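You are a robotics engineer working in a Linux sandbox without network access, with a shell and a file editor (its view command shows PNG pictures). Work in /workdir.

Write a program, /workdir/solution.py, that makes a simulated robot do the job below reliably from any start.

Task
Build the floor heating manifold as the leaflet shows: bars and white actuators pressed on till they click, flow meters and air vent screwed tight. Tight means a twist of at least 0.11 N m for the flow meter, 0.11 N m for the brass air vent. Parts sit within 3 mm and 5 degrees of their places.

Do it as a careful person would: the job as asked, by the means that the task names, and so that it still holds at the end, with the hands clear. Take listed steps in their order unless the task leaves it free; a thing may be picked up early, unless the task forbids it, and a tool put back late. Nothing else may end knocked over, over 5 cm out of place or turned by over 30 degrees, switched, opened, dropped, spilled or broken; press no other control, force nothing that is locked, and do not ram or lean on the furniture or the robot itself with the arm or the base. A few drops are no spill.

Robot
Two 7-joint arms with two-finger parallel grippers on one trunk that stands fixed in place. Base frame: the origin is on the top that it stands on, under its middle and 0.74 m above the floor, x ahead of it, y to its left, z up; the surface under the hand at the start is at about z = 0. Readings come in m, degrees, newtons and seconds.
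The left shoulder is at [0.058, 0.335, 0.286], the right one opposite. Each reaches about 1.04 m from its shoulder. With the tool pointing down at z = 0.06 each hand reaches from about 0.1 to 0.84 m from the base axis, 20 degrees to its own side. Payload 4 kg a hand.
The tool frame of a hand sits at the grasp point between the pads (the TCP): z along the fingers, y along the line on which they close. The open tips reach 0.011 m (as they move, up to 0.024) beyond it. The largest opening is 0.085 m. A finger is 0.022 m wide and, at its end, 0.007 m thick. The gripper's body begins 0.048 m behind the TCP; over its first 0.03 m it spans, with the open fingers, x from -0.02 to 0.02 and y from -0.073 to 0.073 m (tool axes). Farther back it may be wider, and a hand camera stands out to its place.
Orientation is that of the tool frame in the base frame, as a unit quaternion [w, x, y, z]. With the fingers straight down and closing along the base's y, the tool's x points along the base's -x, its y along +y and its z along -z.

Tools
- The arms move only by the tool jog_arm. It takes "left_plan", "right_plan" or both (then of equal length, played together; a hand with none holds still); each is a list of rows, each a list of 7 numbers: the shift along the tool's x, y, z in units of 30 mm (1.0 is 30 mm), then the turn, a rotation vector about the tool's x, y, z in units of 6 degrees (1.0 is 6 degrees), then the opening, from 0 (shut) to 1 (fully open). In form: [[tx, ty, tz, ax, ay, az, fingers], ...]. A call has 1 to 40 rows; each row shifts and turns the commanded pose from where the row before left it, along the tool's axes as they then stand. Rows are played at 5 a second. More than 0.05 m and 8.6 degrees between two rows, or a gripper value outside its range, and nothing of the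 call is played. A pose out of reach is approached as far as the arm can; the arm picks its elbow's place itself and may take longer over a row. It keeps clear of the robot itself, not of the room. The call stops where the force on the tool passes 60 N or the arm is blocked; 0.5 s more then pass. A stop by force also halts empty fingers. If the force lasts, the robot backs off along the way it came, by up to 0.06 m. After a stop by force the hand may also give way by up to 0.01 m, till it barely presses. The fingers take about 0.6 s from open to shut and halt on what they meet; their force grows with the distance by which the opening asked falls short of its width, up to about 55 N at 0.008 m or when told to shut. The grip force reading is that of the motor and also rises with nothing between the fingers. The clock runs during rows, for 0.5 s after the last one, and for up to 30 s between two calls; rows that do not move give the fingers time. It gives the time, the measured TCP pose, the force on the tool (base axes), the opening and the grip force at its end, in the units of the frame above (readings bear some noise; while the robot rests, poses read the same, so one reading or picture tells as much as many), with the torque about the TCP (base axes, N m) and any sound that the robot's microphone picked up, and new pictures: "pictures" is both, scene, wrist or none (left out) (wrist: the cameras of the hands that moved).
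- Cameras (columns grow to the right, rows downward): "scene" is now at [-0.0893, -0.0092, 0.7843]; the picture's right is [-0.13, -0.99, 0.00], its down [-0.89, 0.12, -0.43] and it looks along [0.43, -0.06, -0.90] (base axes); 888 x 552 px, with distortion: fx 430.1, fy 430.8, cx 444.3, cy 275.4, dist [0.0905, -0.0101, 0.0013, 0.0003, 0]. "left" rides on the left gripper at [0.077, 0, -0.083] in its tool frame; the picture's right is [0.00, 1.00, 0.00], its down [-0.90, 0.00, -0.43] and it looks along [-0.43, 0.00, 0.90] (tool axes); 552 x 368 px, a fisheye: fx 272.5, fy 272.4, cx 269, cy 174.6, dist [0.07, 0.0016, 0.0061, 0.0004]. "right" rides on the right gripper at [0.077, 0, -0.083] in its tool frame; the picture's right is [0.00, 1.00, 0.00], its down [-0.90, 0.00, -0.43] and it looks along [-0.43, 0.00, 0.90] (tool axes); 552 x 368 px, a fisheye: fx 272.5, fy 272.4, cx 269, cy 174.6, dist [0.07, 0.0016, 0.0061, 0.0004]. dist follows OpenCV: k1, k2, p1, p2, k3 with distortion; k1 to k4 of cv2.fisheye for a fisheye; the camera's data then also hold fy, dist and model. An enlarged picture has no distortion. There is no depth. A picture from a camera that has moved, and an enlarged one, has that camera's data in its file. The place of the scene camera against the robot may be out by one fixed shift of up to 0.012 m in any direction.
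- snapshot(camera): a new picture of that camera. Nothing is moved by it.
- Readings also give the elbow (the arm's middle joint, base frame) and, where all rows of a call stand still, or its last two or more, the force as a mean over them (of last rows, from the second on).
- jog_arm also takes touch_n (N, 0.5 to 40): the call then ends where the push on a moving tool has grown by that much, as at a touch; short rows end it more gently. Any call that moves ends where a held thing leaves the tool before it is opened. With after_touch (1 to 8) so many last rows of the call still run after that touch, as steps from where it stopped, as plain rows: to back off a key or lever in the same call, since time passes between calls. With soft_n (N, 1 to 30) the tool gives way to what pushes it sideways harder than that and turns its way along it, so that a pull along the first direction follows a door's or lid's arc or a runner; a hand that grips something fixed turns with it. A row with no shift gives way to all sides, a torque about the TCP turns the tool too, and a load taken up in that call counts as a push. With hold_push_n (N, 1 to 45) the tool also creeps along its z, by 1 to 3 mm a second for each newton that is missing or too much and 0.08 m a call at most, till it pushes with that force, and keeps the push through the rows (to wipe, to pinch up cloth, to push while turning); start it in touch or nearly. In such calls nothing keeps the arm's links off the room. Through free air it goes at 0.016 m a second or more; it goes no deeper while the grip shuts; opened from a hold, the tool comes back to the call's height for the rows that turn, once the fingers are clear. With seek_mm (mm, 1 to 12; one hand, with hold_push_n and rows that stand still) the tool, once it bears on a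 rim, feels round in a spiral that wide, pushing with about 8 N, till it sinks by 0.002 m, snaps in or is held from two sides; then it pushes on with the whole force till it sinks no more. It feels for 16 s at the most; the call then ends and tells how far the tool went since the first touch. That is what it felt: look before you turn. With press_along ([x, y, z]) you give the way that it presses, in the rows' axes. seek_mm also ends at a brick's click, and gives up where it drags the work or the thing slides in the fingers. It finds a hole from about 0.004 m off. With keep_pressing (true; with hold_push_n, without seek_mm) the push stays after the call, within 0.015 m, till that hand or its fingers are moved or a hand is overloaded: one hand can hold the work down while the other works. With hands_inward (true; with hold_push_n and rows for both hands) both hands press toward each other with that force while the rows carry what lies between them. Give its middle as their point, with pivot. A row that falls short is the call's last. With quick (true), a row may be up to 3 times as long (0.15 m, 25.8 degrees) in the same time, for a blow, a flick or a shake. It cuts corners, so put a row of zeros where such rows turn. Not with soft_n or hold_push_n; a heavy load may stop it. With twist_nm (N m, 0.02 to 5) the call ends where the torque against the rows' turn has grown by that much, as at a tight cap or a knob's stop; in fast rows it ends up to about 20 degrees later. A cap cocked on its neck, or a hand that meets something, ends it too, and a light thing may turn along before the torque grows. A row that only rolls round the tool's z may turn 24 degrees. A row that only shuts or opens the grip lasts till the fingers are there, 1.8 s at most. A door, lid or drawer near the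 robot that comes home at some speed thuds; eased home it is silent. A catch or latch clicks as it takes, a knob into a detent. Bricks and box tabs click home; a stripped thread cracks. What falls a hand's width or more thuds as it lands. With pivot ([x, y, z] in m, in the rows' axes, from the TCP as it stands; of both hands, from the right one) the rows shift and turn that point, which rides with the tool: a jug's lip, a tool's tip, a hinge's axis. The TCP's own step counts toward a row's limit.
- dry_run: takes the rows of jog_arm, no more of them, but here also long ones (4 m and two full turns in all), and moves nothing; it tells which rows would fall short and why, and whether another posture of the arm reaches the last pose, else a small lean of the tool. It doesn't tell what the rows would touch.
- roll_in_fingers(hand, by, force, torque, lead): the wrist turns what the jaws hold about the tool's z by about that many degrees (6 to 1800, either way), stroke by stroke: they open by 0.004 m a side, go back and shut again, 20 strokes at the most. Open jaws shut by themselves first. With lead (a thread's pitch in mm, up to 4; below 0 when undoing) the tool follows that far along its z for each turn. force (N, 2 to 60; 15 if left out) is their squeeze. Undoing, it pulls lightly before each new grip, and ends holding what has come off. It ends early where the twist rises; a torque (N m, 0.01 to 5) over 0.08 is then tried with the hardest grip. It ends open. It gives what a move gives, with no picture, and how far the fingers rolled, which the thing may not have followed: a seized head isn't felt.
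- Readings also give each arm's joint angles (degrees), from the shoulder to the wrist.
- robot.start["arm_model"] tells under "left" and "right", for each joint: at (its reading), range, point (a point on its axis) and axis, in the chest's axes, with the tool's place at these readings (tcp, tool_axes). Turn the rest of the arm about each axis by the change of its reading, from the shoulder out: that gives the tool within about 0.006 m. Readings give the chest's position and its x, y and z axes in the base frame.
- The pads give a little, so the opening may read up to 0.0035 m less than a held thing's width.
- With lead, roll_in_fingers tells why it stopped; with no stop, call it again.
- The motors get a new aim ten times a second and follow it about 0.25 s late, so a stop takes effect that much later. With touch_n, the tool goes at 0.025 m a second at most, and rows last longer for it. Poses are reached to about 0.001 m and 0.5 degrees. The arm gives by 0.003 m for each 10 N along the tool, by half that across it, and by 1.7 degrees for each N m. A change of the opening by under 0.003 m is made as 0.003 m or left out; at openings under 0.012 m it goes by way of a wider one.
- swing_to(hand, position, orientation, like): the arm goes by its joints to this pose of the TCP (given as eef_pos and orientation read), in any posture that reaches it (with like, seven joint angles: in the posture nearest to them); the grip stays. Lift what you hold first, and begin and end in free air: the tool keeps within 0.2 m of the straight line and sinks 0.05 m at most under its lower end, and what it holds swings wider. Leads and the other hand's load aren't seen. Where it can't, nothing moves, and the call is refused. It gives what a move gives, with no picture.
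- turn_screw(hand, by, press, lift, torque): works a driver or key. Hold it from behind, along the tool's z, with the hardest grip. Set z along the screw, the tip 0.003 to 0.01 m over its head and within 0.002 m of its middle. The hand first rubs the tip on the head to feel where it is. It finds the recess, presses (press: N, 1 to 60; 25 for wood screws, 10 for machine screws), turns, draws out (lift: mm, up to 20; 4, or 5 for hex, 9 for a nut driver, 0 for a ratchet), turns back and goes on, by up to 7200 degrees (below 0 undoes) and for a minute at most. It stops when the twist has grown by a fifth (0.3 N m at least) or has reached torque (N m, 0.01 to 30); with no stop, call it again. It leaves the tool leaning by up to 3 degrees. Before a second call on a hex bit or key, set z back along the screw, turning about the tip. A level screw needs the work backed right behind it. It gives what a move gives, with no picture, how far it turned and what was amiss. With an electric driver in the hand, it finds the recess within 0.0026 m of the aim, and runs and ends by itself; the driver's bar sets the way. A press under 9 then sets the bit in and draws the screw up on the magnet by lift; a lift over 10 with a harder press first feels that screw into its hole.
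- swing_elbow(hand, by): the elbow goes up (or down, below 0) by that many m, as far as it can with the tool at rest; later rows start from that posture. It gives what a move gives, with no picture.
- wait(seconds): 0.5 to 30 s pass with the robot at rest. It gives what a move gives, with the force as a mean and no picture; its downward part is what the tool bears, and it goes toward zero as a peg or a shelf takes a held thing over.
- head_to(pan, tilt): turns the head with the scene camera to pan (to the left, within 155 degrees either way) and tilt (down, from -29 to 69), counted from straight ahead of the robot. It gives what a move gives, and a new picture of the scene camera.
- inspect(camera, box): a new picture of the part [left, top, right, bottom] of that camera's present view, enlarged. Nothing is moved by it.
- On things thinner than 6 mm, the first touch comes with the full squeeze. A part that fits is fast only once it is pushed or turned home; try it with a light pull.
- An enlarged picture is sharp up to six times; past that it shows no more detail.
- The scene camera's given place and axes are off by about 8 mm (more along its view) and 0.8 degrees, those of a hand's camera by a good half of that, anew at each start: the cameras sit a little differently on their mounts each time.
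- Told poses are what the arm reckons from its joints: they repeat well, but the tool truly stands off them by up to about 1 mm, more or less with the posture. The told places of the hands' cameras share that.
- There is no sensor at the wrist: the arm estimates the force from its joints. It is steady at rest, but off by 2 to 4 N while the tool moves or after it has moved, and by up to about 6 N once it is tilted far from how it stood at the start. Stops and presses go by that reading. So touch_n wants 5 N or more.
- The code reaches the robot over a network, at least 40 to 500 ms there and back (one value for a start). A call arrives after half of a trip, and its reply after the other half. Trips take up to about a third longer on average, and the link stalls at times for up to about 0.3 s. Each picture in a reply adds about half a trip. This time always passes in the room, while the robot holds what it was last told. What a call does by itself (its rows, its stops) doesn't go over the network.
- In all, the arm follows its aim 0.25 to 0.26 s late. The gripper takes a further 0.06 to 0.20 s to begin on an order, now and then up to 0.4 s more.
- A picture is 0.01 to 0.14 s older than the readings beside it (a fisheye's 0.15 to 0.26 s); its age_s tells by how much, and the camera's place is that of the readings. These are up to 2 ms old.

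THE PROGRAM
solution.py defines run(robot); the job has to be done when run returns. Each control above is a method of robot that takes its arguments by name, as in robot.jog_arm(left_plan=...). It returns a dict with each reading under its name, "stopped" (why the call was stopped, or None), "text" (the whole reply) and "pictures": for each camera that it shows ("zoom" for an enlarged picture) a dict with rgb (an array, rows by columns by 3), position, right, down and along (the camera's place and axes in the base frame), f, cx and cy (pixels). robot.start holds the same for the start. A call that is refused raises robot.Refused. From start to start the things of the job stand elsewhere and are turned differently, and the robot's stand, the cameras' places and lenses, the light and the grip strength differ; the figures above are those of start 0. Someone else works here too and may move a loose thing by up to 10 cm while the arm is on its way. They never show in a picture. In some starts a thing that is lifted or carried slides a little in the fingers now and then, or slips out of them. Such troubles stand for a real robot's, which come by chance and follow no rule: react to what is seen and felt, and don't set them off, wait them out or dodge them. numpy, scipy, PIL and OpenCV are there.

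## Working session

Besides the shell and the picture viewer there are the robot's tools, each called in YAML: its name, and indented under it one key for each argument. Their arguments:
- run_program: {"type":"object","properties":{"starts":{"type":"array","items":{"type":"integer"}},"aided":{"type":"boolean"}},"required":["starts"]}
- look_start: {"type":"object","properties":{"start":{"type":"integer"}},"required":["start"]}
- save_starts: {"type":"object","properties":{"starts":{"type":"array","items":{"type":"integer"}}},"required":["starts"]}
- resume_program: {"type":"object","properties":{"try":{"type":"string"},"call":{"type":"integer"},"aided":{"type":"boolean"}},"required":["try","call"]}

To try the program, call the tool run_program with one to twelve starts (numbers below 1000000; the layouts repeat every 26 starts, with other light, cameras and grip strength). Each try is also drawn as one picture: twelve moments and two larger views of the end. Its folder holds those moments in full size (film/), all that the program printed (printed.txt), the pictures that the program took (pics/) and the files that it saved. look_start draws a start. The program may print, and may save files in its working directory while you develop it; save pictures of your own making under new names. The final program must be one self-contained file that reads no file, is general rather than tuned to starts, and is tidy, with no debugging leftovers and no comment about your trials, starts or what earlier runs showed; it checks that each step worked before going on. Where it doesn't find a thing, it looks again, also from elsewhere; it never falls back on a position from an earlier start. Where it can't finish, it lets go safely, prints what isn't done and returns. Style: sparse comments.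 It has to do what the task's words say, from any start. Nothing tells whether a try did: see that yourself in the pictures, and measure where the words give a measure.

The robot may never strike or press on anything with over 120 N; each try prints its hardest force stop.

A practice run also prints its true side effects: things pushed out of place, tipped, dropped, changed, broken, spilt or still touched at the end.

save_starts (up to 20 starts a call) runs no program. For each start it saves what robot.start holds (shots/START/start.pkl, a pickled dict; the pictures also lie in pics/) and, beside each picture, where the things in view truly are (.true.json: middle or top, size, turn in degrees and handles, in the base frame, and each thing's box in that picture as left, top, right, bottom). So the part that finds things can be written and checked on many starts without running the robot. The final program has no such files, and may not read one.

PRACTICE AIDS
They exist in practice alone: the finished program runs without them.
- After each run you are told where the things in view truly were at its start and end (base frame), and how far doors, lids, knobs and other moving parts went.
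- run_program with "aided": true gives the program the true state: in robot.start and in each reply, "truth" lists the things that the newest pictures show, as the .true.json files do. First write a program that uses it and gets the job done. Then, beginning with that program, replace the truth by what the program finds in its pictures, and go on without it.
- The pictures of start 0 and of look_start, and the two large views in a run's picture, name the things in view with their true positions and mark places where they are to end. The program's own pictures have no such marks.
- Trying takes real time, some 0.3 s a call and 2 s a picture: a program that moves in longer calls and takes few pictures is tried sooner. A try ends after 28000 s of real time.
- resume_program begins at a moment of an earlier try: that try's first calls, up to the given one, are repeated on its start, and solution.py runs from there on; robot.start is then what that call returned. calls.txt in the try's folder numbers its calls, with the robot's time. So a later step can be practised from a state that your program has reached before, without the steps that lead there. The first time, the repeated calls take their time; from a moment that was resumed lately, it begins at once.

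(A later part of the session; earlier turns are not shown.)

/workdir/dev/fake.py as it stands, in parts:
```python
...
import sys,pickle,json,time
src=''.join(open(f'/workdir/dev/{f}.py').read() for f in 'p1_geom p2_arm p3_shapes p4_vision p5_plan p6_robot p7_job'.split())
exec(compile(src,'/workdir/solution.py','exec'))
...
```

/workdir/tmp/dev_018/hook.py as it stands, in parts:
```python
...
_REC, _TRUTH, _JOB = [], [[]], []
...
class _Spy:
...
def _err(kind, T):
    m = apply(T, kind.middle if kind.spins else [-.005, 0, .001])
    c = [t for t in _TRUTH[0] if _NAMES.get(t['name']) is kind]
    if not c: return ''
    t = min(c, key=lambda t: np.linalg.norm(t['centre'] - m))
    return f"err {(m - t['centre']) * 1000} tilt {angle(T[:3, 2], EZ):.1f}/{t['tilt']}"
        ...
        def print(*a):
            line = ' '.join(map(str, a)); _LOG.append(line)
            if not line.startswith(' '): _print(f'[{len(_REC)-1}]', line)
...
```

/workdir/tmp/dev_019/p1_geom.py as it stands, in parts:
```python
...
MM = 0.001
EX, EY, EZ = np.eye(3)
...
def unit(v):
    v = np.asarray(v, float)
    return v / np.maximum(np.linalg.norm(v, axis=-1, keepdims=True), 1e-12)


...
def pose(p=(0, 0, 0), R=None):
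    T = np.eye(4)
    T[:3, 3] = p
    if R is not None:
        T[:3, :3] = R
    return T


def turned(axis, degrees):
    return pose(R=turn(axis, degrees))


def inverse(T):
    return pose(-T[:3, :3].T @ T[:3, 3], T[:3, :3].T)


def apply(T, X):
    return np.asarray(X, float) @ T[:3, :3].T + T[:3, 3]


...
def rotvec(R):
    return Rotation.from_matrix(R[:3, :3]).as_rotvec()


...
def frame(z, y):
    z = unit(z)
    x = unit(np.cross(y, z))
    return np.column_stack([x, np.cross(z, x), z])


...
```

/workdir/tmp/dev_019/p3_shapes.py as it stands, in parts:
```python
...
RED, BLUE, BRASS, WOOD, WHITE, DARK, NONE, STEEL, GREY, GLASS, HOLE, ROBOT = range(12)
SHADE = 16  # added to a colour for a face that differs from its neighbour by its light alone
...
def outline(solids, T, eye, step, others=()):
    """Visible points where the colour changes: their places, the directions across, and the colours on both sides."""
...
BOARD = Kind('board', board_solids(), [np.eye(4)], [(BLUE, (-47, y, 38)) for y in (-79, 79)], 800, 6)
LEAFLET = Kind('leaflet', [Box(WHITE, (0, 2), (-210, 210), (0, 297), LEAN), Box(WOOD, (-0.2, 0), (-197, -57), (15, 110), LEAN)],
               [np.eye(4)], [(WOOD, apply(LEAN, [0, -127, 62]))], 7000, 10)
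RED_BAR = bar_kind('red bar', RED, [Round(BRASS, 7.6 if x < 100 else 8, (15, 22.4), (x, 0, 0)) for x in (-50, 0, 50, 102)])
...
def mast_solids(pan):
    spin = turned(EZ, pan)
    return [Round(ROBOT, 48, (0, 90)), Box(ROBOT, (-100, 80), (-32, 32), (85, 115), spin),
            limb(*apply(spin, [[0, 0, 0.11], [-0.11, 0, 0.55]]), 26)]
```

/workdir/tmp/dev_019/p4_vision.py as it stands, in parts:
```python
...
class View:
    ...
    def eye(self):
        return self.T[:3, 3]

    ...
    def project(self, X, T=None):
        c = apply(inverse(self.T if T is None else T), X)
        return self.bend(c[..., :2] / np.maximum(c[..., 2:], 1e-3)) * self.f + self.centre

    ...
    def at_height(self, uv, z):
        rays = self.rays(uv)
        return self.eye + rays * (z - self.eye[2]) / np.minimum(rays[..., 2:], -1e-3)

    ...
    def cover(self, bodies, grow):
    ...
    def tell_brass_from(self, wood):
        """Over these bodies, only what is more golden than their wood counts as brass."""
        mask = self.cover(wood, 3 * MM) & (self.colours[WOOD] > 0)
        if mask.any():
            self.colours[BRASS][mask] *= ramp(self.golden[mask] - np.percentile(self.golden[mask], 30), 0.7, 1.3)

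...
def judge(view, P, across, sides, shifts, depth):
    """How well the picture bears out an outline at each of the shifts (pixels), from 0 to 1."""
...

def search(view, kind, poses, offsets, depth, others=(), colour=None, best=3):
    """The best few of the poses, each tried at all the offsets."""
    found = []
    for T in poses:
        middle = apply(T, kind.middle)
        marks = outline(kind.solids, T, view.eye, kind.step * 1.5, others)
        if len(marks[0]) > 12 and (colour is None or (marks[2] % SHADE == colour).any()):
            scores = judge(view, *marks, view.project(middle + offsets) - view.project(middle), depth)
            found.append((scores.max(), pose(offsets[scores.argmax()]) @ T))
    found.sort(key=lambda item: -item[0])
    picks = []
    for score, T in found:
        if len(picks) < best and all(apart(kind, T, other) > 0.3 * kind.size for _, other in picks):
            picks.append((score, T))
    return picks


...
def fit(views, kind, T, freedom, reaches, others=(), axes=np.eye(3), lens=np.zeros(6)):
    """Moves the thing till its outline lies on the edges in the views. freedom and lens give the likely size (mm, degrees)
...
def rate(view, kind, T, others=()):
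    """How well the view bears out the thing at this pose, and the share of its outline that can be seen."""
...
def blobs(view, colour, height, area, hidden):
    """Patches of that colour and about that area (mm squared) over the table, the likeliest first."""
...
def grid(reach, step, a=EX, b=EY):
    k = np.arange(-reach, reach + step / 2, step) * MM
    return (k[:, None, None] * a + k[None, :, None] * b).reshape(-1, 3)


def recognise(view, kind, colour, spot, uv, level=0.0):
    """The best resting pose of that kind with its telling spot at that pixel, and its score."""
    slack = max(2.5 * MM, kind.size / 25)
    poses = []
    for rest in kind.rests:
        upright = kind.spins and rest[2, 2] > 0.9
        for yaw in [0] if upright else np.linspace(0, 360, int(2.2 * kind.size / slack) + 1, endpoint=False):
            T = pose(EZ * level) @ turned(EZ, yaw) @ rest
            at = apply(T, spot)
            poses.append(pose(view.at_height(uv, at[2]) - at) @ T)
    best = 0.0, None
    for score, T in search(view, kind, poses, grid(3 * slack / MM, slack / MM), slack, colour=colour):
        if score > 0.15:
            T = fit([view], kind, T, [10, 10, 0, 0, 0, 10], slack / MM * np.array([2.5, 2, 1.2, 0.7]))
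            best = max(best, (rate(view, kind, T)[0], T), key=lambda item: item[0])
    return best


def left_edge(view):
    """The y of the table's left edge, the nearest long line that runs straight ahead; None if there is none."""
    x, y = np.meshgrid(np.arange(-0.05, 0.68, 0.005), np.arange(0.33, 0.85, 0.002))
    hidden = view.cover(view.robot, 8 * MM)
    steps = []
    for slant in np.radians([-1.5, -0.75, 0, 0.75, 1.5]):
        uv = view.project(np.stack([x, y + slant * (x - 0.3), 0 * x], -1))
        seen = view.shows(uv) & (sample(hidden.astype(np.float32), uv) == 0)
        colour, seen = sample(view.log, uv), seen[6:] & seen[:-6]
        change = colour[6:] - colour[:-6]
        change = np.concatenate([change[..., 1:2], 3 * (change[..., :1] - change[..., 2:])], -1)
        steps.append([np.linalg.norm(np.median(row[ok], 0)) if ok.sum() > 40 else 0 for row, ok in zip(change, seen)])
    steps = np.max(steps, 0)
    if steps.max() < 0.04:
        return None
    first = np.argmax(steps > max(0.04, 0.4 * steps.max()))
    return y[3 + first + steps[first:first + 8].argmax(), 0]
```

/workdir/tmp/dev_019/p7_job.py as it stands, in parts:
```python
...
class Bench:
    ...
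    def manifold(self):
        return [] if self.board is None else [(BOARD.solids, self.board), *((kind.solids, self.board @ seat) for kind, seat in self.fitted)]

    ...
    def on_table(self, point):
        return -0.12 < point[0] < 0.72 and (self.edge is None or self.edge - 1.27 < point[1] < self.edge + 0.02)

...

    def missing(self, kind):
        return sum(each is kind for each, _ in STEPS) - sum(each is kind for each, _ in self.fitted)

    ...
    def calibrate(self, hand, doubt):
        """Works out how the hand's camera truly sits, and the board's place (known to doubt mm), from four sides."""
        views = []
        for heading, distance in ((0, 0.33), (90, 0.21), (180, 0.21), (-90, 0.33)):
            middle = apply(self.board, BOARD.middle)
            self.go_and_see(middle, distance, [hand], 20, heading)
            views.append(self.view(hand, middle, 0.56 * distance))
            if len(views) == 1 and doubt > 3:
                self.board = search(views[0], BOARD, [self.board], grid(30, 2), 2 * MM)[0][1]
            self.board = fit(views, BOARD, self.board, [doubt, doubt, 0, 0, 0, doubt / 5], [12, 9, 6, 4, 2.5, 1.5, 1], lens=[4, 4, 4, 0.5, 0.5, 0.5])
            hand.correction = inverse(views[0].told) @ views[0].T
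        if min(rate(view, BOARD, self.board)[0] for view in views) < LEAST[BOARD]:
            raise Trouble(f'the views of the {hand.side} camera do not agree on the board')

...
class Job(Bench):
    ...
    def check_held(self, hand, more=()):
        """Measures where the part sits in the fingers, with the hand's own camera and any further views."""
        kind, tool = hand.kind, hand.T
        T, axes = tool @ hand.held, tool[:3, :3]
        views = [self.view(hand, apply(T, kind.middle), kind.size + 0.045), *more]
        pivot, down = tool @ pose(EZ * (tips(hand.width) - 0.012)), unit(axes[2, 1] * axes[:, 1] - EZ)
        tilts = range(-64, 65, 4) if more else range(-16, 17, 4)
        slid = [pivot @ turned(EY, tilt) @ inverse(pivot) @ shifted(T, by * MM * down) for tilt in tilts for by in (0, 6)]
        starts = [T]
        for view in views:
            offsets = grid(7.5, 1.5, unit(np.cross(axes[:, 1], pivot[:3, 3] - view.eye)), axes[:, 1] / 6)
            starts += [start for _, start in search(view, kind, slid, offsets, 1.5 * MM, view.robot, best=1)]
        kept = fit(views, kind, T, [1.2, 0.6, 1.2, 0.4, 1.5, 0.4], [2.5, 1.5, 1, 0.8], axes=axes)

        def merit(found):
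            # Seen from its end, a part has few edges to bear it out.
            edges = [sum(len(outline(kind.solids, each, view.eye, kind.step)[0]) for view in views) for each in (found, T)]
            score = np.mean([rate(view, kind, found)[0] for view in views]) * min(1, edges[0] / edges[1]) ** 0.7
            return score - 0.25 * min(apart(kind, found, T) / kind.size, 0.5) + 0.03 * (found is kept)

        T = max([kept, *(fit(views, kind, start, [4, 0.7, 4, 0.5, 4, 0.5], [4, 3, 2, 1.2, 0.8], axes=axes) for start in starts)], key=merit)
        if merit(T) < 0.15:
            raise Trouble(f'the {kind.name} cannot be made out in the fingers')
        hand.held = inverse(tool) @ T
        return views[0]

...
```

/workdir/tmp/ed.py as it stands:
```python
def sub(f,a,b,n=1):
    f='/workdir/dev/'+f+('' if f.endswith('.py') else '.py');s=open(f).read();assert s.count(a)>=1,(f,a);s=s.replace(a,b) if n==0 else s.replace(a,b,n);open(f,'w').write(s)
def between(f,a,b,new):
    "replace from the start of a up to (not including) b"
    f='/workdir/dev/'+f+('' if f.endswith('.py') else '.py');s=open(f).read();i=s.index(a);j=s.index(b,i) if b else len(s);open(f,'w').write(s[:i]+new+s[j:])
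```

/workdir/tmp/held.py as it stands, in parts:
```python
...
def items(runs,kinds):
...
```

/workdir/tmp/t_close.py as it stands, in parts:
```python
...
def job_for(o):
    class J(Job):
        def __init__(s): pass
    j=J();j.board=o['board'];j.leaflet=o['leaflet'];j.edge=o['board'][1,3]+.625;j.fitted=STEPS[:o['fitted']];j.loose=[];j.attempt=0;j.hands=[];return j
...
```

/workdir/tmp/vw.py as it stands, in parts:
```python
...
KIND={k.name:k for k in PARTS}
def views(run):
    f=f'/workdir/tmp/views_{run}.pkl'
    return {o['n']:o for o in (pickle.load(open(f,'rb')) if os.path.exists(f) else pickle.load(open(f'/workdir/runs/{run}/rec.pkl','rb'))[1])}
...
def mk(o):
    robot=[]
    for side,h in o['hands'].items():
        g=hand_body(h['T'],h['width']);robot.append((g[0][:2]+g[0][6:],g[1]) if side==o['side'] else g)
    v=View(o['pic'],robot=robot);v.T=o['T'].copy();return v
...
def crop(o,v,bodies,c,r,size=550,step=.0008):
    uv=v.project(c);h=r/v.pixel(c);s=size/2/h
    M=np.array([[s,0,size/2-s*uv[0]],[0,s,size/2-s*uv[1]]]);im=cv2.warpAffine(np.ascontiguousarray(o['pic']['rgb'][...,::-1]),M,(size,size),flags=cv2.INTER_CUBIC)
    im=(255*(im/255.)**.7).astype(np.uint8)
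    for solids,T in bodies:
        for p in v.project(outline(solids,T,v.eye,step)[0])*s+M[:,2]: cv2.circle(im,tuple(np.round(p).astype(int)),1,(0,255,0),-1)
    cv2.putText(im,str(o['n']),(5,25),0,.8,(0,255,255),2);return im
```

View /workdir/tmp/m1.png

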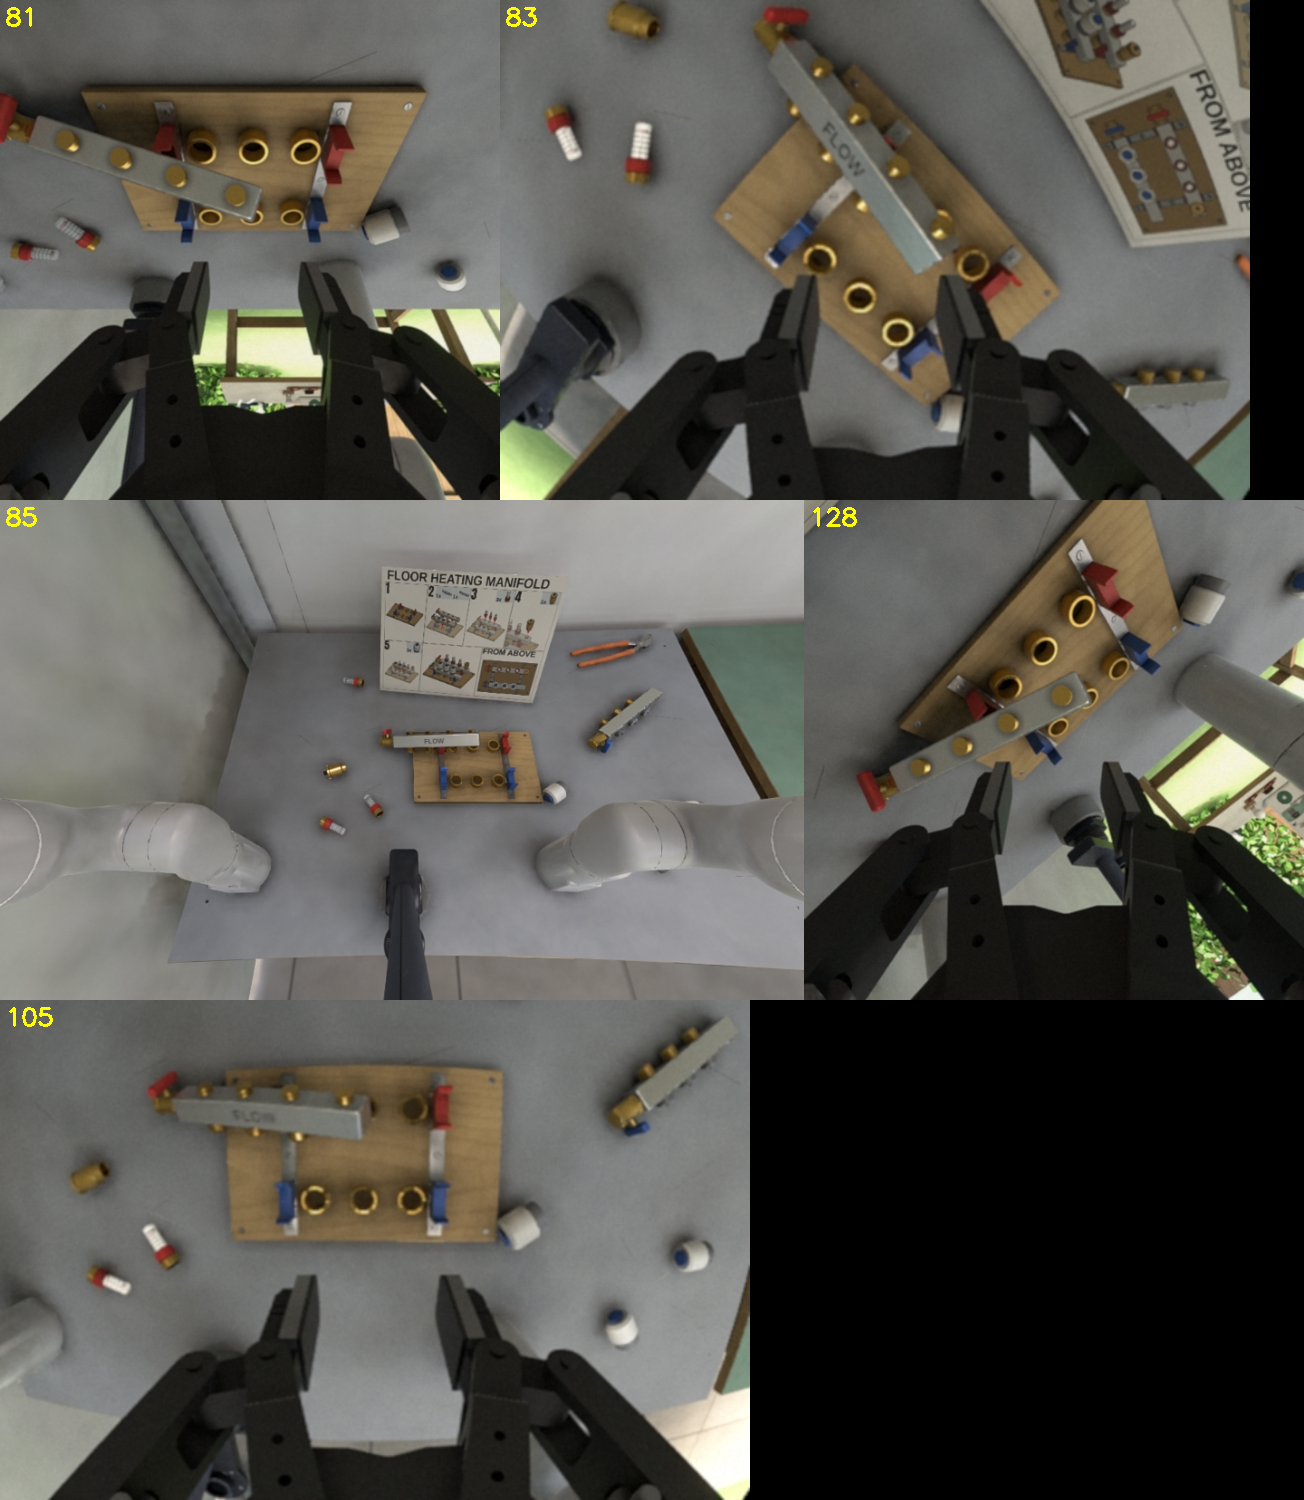

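View /workdir/tmp/m.png

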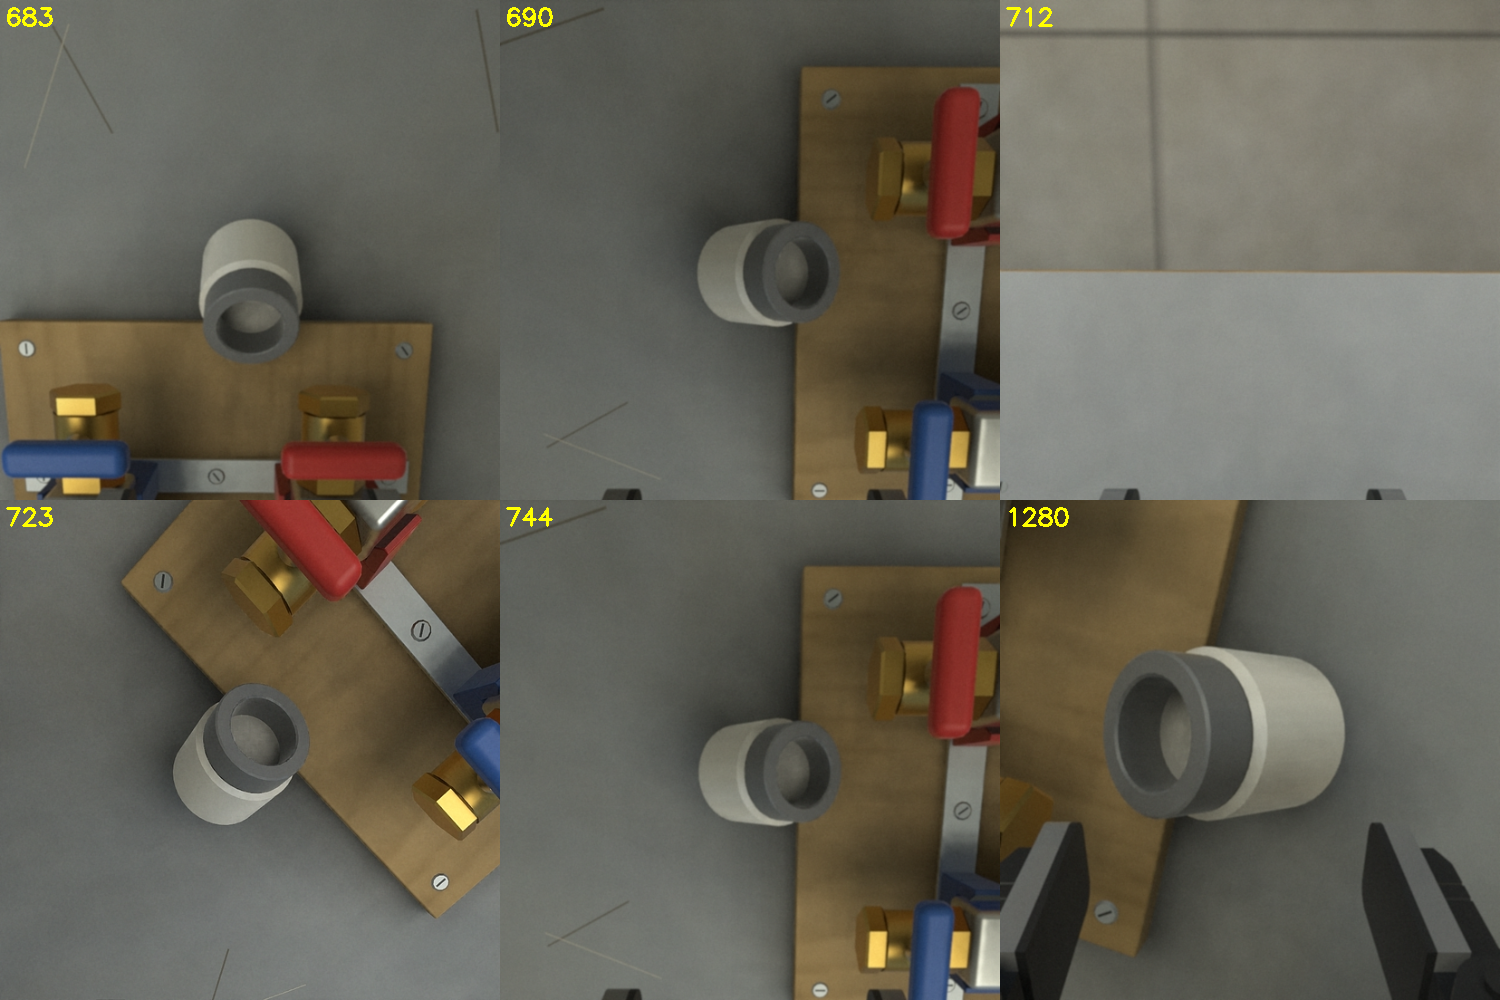

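```bash
cd /workdir && cat dev/p1_geom.py | sed -n 1,70p && python3 - <<'E'
import sys; sys.path.insert(0,'tmp')
from ed import *
sub('p4_vision',"def left_edge(view):",'''def attitudes(kind):
    if kind.spins:
        return [turned(EZ, yaw) @ turned(EY, tilt) for tilt in range(7, 180, 15)
                for yaw in np.linspace(0, 360, int(24 * np.sin(np.radians(tilt))) + 1, endpoint=False)]
    return [turned(EZ, yaw) @ turned(EX, roll) for yaw in range(0, 360, 6) for roll in range(-150, 181, 30)]


def recognise_askew(views, kind, uv, others):
    """The best pose of that kind, at any tilt and height, with its telling spot at that pixel of the first view, and its score."""
    first, slack, (colour, spot) = views[0], max(2.5 * MM, kind.size / 25), kind.spots[0]
    poses = [pose(first.at_height(uv, 0.045)) @ R @ pose(-spot) for R in attitudes(kind)]
    best = 0.0, None
    for _, T in search(first, kind, poses, grid(4 * slack / MM, slack / MM), slack, colour=colour, best=5):
        middle = apply(T, kind.middle)
        ray = unit(middle - first.eye)
        pivot = pose(middle, frame(ray, np.cross(ray, T[:3, 2 * kind.spins])))
        pitched = [pivot @ turned(EY, pitch) @ inverse(pivot) @ T for pitch in range(-24, 25, 6)]
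        for view in views[1:]:
            for _, start in search(view, kind, pitched, np.arange(-50, 41, 2)[:, None] * MM * ray, slack, [*view.robot, *others], best=1):
                found = fit(views, kind, start, np.full(6, 10), slack / MM * np.array([2.5, 2, 1.5, 1, 0.7, 0.4]), others)
                scores, shares = np.transpose([rate(view, kind, found, others) for view in views])
                best = max(best, (scores @ shares / max(shares.sum(), 1.5), found), key=lambda item: item[0])
    return best


def left_edge(view):''')
sub('p7_job',"    def missing(self, kind):",'''    def strays(self, view, kind):
        """Patches in the view that have this kind's colour and that nothing known accounts for."""
        colour = kind.spots[0][0]
        alike = (colour, STEEL, GLASS, GREY) if colour == WHITE else (colour,)
        known = [*self.manifold(), *(thing.body for thing in self.loose if thing.kind is not kind or thing.close)]
        known = [([solid for solid in solids if solid.colour % SHADE in alike], T) for solids, T in known]
        hidden = view.cover([*view.robot, (LEAFLET.solids, self.leaflet), *known], 3 * MM)
        return [uv for uv in blobs(view, colour, 0.03, kind.area, hidden) if self.on_table(view.at_height(uv, 0.03))]

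    def missing(self, kind):''')
E
cat > tmp/t_askew.py <<'E'
exec(open('/workdir/tmp/t_close.py').read().split("if __name__")[0])
def prep(V,n):
    o=V[n];o=dict(o,pic=dict(o['pic'],rgb=cv2.imdecode(o['pic']['rgb'],1)));v=mk(o);v.robot.append((mast_solids(o['pan']),np.eye(4)));v.tell_brass_from([(BOARD.solids[:1],o['board'])]);return o,v
def test(run,ns,name,show=True):
    V=views(run);ov=[prep(V,n) for n in ns];j=job_for(ov[0][0]);kind=KIND[name];_TRUTH[0]=ov[0][0]['truth'];vs=[v for _,v in ov];best=(0,None)
    print(run,ns,[v.eye.round(2)*100 for v in vs])
    for k in range(len(vs)):
        w=vs[k:]+vs[:k]
        for uv in j.strays(w[0],kind)[:3]:
            t=time.process_time();s,T=recognise_askew(w,kind,uv,j.manifold());best=max(best,(s,T),key=lambda x:x[0])
            print('   ',ns[k],w[0].at_height(uv,.03)*1000,'%.2f'%s,T is not None and _err(kind,T),'%.1fs'%(time.process_time()-t))
    if show and best[1] is not None: cv2.imwrite('/workdir/tmp/m.png',np.hstack([crop(o,v,[(kind.solids,best[1])],apply(best[1],kind.middle),kind.size*1.3,500) for o,v in ov]))
if __name__=='__main__':
    test(sys.argv[1],list(map(int,sys.argv[3:])),sys.argv[2])
E
OPENBLAS_NUM_THREADS=1 python3 tmp/t_askew.py 019_start10 "red bar" 105 83 128 & OPENBLAS_NUM_THREADS=1 python3 tmp/t_askew.py 019_start18 actuator 683 723 1278; wait
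```

```text
import contextlib
import copy
import functools
import itertools

import cv2
import numpy as np
from scipy.spatial.transform import Rotation

MM = 0.001
EX, EY, EZ = np.eye(3)
RANDOM = np.random.default_rng(1)


def unit(v):
    v = np.asarray(v, float)
    return v / np.maximum(np.linalg.norm(v, axis=-1, keepdims=True), 1e-12)


def rotation(vector):
    return cv2.Rodrigues(np.asarray(vector, float))[0]


def turn(axis, degrees):
    return rotation(unit(axis) * np.radians(degrees))


def pose(p=(0, 0, 0), R=None):
    T = np.eye(4)
    T[:3, 3] = p
    if R is not None:
        T[:3, :3] = R
    return T


def turned(axis, degrees):
    return pose(R=turn(axis, degrees))


def inverse(T):
    return pose(-T[:3, :3].T @ T[:3, 3], T[:3, :3].T)


def apply(T, X):
    return np.asarray(X, float) @ T[:3, :3].T + T[:3, 3]


def twist(v):
    return pose(v[:3], rotation(v[3:6]))


def rotvec(R):
    return Rotation.from_matrix(R[:3, :3]).as_rotvec()


def angle(a, b):
    return float(np.degrees(np.arccos(np.clip(unit(a) @ unit(b), -1, 1))))


def frame(z, y):
    z = unit(z)
    x = unit(np.cross(y, z))
    return np.column_stack([x, np.cross(z, x), z])


def gap(A, B):
    return np.linalg.norm(A[:3, 3] - B[:3, 3]), np.degrees(np.linalg.norm(rotvec(A[:3, :3].T @ B[:3, :3])))
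019_start18 [683, 723, 1278] [array([31., -5., 26.]), array([31., -6., 25.]), array([29., -2., 24.])]
    683 [307.8 -47.1  30. ] 0.63 err [-0.7  0.1  0.9] tilt 146.5/146 5.1s
    723 [308.2 -47.   30. ] 0.63 err [-0.7  0.1  0.8] tilt 146.5/146 5.1s
    1278 [307.3 -48.   30. ] 0.65 err [-0.8  0.2 -3.2] tilt 144.3/146 5.1s
019_start10 [105, 83, 128] [array([ 30., -18.,  41.]), array([34., -8., 34.]), array([ 50., -17.,  25.])]
    105 [152.6 156.7  30. ] 0.20 err [-276.3  162.9  -12.5] tilt 156.1/53 11.1s
    105 [187.2  54.1  30. ] 0.30 err [-123.5   18.5  -44.5] tilt 88.0/53 11.3s
    105 [375.7  43.1  30. ] 0.41 err [  0.1   1.4 -27.9] tilt 52.8/53 11.0s
    83 [158.8 155.7  30. ] 0.24 err [-80.8 229.8 -44.8] tilt 70.4/53 10.1s
    83 [190.9  55.5  30. ] 0.24 err [-234.3   46.9  -49.3] tilt 31.8/53 10.0s
    83 [377.1  42.7  30. ] 0.74 err [0.3 1.8 0.1] tilt 51.9/53 10.4s
    128 [376.6  42.8  30. ] 0.41 err [ -0.1   1.5 -27.1] tilt 54.5/53 10.6s
```

```bash
cd /workdir && python3 - <<'E'
import sys; sys.path.insert(0,'tmp')
from ed import *
between('p4_vision',"def search(view,","    found.sort(",'''def search(views, kind, poses, offsets, depth, others=(), colour=None, best=3):
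    """The best few of the poses, each tried at all the offsets."""
    found = []
    for T in poses:
        middle, scores = apply(T, kind.middle), np.zeros(len(offsets))
        for view in views:
            marks = outline(kind.solids, T, view.eye, kind.step * 1.5, others)
            if len(marks[0]) > 12 and (colour is None or (marks[2] % SHADE == colour).any()):
                scores += judge(view, *marks, view.project(middle + offsets) - view.project(middle), depth)
        found.append((scores.max(), pose(offsets[scores.argmax()]) @ T))
''')
sub('p4_vision',"in search(view, kind, poses, grid(3","in search([view], kind, poses, grid(3")
sub('p7_job',"search(views[0], BOARD","search(views, BOARD")
sub('p7_job',"search(view, kind, slid","search([view], kind, slid")
between('p4_vision',"    for _, T in search(first, kind","def left_edge",'''    for _, T in search([first], kind, poses, grid(4 * slack / MM, slack / MM), slack, colour=colour, best=5):
        middle = apply(T, kind.middle)
        ray = unit(middle - first.eye)
        pivot = pose(middle, frame(ray, np.cross(ray, T[:3, 2 * kind.spins])))
        pitched = [pivot @ turned(EY, pitch) @ inverse(pivot) @ T for pitch in range(-30, 31, 5)]
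        for _, start in search(views[1:], kind, pitched, np.arange(-60, 41, 2)[:, None] * MM * ray, slack, others, best=2):
            found = fit(views, kind, start, np.full(6, 10), slack / MM * np.array([3, 2.5, 2, 1.5, 1, 0.7, 0.4]), others)
            scores, shares = np.transpose([rate(view, kind, found, others) for view in views])
            best = max(best, (scores @ shares / max(shares.sum(), 1.5), found), key=lambda item: item[0])
    return best


''')
E
OPENBLAS_NUM_THREADS=1 python3 tmp/t_askew.py 019_start10 "red bar" 105 83 128 & OPENBLAS_NUM_THREADS=1 python3 tmp/t_askew.py 019_start10 "red bar" 81 83 105; wait
```

```text
019_start10 [105, 83, 128] [array([ 30., -18.,  41.]), array([34., -8., 34.]), array([ 50., -17.,  25.])]
    105 [152.6 156.7  30. ] 0.24 err [-251.4  135.4  -43.4] tilt 20.6/53 12.8s
    105 [187.2  54.1  30. ] 0.28 err [-236.5   51.2  -52.3] tilt 33.9/53 13.2s
    105 [375.7  43.1  30. ] 0.44 err [ -0.1   1.8 -23.2] tilt 52.8/53 12.7s
    83 [158.8 155.7  30. ] 0.25 err [-83.2 232.4 -45.7] tilt 58.3/53 11.5s
    83 [190.9  55.5  30. ] 0.26 err [-236.    51.   -51.9] tilt 34.3/53 12.0s
    83 [377.1  42.7  30. ] 0.74 err [0.3 1.7 0.2] tilt 51.8/53 11.6s
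    128 [376.6  42.8  30. ] 0.41 err [  0.1   2.2 -26.3] tilt 51.6/53 11.7s
019_start10 [81, 83, 105] [array([ 50., -17.,  26.]), array([34., -8., 34.]), array([ 30., -18.,  41.])]
    81 [200.2  48.2  30. ] 0.11 err [-14.1 -22.8  37.5] tilt 93.0/53 12.6s
    81 [168.1 149.   30. ] 0.14 err [-231.5  118.5  -29.2] tilt 64.1/53 11.9s
    81 [378.   37.5  30. ] 0.72 err [ 0.3  1.6 -0.1] tilt 50.7/53 11.8s
    83 [158.8 155.7  30. ] 0.24 err [-268.8  152.5  -50.5] tilt 61.4/53 11.5s
    83 [190.9  55.5  30. ] 0.24 err [-236.1   50.8  -49.3] tilt 29.4/53 11.6s
    83 [377.1  42.7  30. ] 0.71 err [ 0.3  1.6 -0.1] tilt 50.9/53 11.7s
    105 [152.6 156.7  30. ] 0.23 err [-91.5 213.  -42.3] tilt 63.2/53 11.7s
    105 [187.2  54.1  30. ] 0.28 err [-124.9   21.6  -40.2] tilt 85.2/53 12.2s
    105 [375.7  43.1  30. ] 0.38 err [  0.1   2.  -24. ] tilt 48.4/53 11.8s
```

```bash
cd /workdir && cat > tmp/t_a2.py <<'E'
exec(open('/workdir/tmp/t_askew.py').read().split("if __name__")[0])
V=views('019_start10');ov=[prep(V,n) for n in (105,83,128)];j=job_for(ov[0][0]);kind=RED_BAR;_TRUTH[0]=ov[0][0]['truth'];vs=[v for _,v in ov]
s,G=recognise_askew(vs[1:]+vs[:1],kind,j.strays(vs[1],kind)[2],j.manifold());print(s,G.round(3)[:3]*100,[rate(v,kind,G,j.manifold()) for v in vs])
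_fit=fit
def fit(views,kind,T,*a,**k):
    r=_fit(views,kind,T,*a,**k);print('  start',(apply(T,kind.middle)-apply(G,kind.middle))*1000,np.degrees(rotvec(inverse(G)@T)),'->',(apply(r,kind.middle)-apply(G,kind.middle))*1000,np.degrees(rotvec(inverse(G)@r)),[round(rate(v,kind,r,j.manifold())[0],2) for v in vs]);return r
s,T=recognise_askew(vs,kind,j.strays(vs[0],kind)[2],j.manifold())
cv2.imwrite('/workdir/tmp/m.png',np.vstack([np.hstack([crop(o,v,[(kind.solids,X)],apply(G,kind.middle),kind.size*1.3,500,.003) for o,v in ov]) for X in (G,T)]))
E
OPENBLAS_NUM_THREADS=1 python3 tmp/t_a2.py
```

```text
Traceback (most recent call last):
  File "/workdir/tmp/t_a2.py", line 1, in <module>
    exec(open('/workdir/tmp/t_askew.py').read().split("if __name__")[0])
    ~~~~^^^^^^^^^^^^^^^^^^^^^^^^^^^^^^^^^^^^^^^^^^^^^^^^^^^^^^^^^^^^^^^^
  File "<string>", line 1
    exec(open('/workdir/tmp/t_close.py').read().split("
                                                      ^
SyntaxError: unterminated string literal (detected at line 1)
```

View /workdir/tmp/m.png

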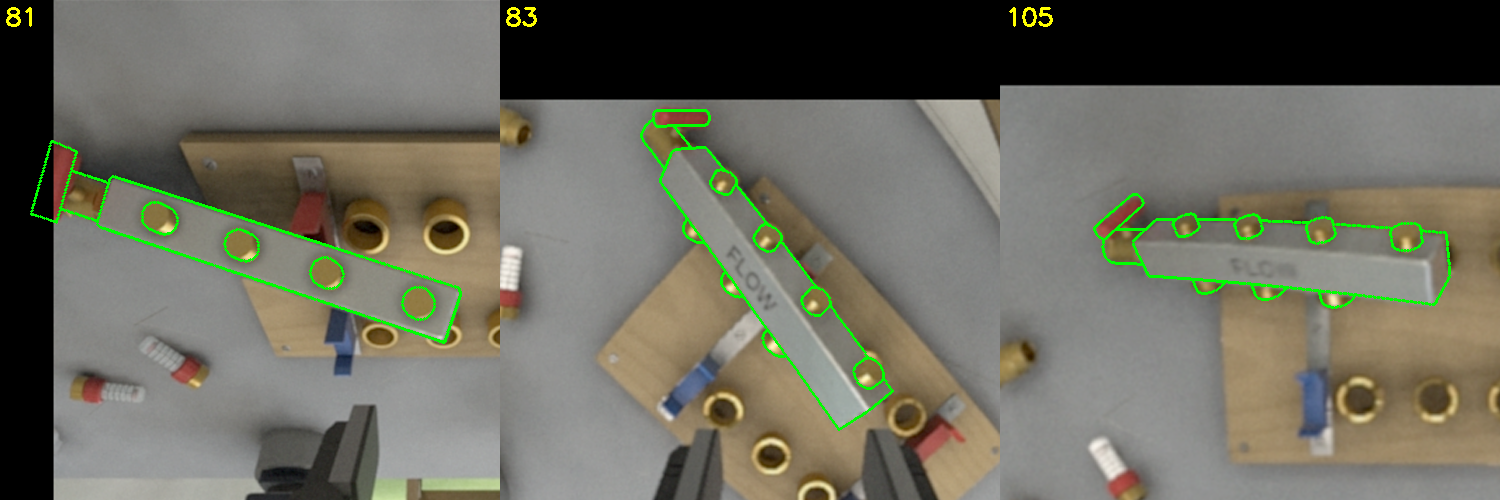

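```bash
cd /workdir && sed -i '1s/.*/exec(open("\/workdir\/tmp\/t_askew.py").read().rsplit("if __name__",1)[0])/' tmp/t_a2.py && OPENBLAS_NUM_THREADS=1 python3 tmp/t_a2.py
```

```text
0.7439774385607045 [[-12.5  61.2  78.1  34.3]
 [-94.6 -31.    9.1  -6.4]
 [ 29.8 -72.8  61.8   5.1]] [(np.float32(0.65659726), np.float64(1.0)), (np.float32(0.77567965), np.float64(1.0)), (np.float32(0.7998347), np.float64(0.9967897271268058))]
  start [  1.3  -7.  -19.6] [-10.1   6.3  10.7] -> [ -0.4   0.  -23.4] [-3.   8.2 10. ] [np.float32(0.41), np.float32(0.51), np.float32(0.4)]
  start [  4.8   1.3 -48.2] [-10.1   1.3   2. ] -> [  4.3   6.5 -42. ] [-5.   6.1  4.6] [np.float64(0.4), np.float64(0.37), np.float64(0.12)]
  start [ 20.3  -7.8 -32.9] [-8.2 -1.  21.8] -> [ 19.5  -2.  -31.6] [-15.9  -3.1  19.3] [np.float32(0.3), np.float32(0.32), np.float32(0.31)]
  start [ 22.5  -4.1 -46.2] [-7.  -6.8  8. ] -> [ 24.8  -0.2 -44.9] [-15.6  -4.1  11.6] [np.float64(0.25), np.float64(0.21), np.float64(0.18)]
  start [ 25.5 -15.9  -2.7] [-97.  -16.   11.5] -> [ 22.2 -18.3  -9.4] [-109.3  -16.4   16.1] [np.float64(0.15), np.float32(0.16), np.float32(0.13)]
  start [ 26.9 -13.7 -10.2] [-95.5  -4.5 -14.3] -> [ 24.7 -12.7 -18.1] [-100.7   -2.2  -12.2] [np.float32(0.24), np.float64(0.37), np.float32(0.23)]
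  start [-23.4   6.8 -34.8] [-11.8  18.5   8.1] -> [-20.5   7.8 -24.6] [-4.8 16.7  2.2] [np.float32(0.33), np.float32(0.39), np.float32(0.4)]
  start [-22.3  13.4 -55.8] [-13.1   9.   -3.5] -> [-38.8  15.8 -47.1] [-32.1   0.1  -0.1] [np.float32(0.12), np.float32(0.14), np.float32(0.29)]
  start [-42.8  20.7 -38.1] [ 14.8  31.2 -10.9] -> [-38.3  24.7 -41.9] [ 24.3  36.2 -15.1] [np.float32(0.18), np.float32(0.27), np.float32(0.38)]
  start [-42.7  28.6 -60.8] [ 12.9  22.2 -15. ] -> [-30.7  24.4 -50.9] [ 3.1 27.1 -3.5] [np.float32(0.26), np.float32(0.35), np.float32(0.16)]
```

```bash
cd /workdir && python3 - <<'E'
import sys; sys.path.insert(0,'tmp')
from ed import *
sub('p4_vision',"    return [turned(EZ, yaw) @ turned(EX, roll) for yaw in range(0, 360, 6) for roll in range(-150, 181, 30)]",
"""    return [turned(EZ, yaw) @ turned(EY, pitch) @ turned(EX, roll)
            for yaw in range(0, 360, 6) for pitch in (-15, 0, 15) for roll in range(-160, 161, 40)]""")
E
cat > tmp/t_a3.py <<'E'
exec(open("/workdir/tmp/t_askew.py").read().rsplit("if __name__",1)[0])
V=views('019_start10');ns=[n for n,o in V.items() if o['by']=='on_seat']+[83,105];kind=RED_BAR
rng=np.random.default_rng(int(sys.argv[1]))
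for _ in range(7):
    pick=rng.choice(ns,3,replace=False);ov=[prep(V,n) for n in pick];j=job_for(ov[0][0]);_TRUTH[0]=V[83]['truth'];vs=[v for _,v in ov]
    for uv in j.strays(vs[0],kind):
        if np.linalg.norm(vs[0].at_height(uv,.03)-[.376,.042,.03])<.03:
            t=time.process_time();s,T=recognise_askew(vs,kind,uv,j.manifold());print(pick,[(v.eye*100).round() for v in vs],'%.2f'%s,_err(kind,T),'%.0fs'%(time.process_time()-t))
E
OPENBLAS_NUM_THREADS=1 python3 tmp/t_a3.py 1 & OPENBLAS_NUM_THREADS=1 python3 tmp/t_a3.py 2; wait
```

```text
[438 105 278] [array([ 50., -17.,  25.]), array([ 30., -18.,  41.]), array([42., -3., 25.])] 0.79 err [-0.8  2.  -0.9] tilt 53.3/53 18s
[105  83 525] [array([ 30., -18.,  41.]), array([34., -8., 34.]), array([26., -3., 25.])] 0.72 err [ 0.1  1.5 -2.5] tilt 52.9/53 18s
[105 438 206] [array([ 30., -18.,  41.]), array([ 50., -17.,  25.]), array([ 50., -17.,  26.])] 0.81 err [-0.6  2.3 -1.7] tilt 50.7/53 17s
[128 438 105] [array([ 50., -17.,  25.]), array([ 50., -17.,  25.]), array([ 30., -18.,  41.])] 0.78 err [-0.5  2.4 -1.3] tilt 51.7/53 17s
```

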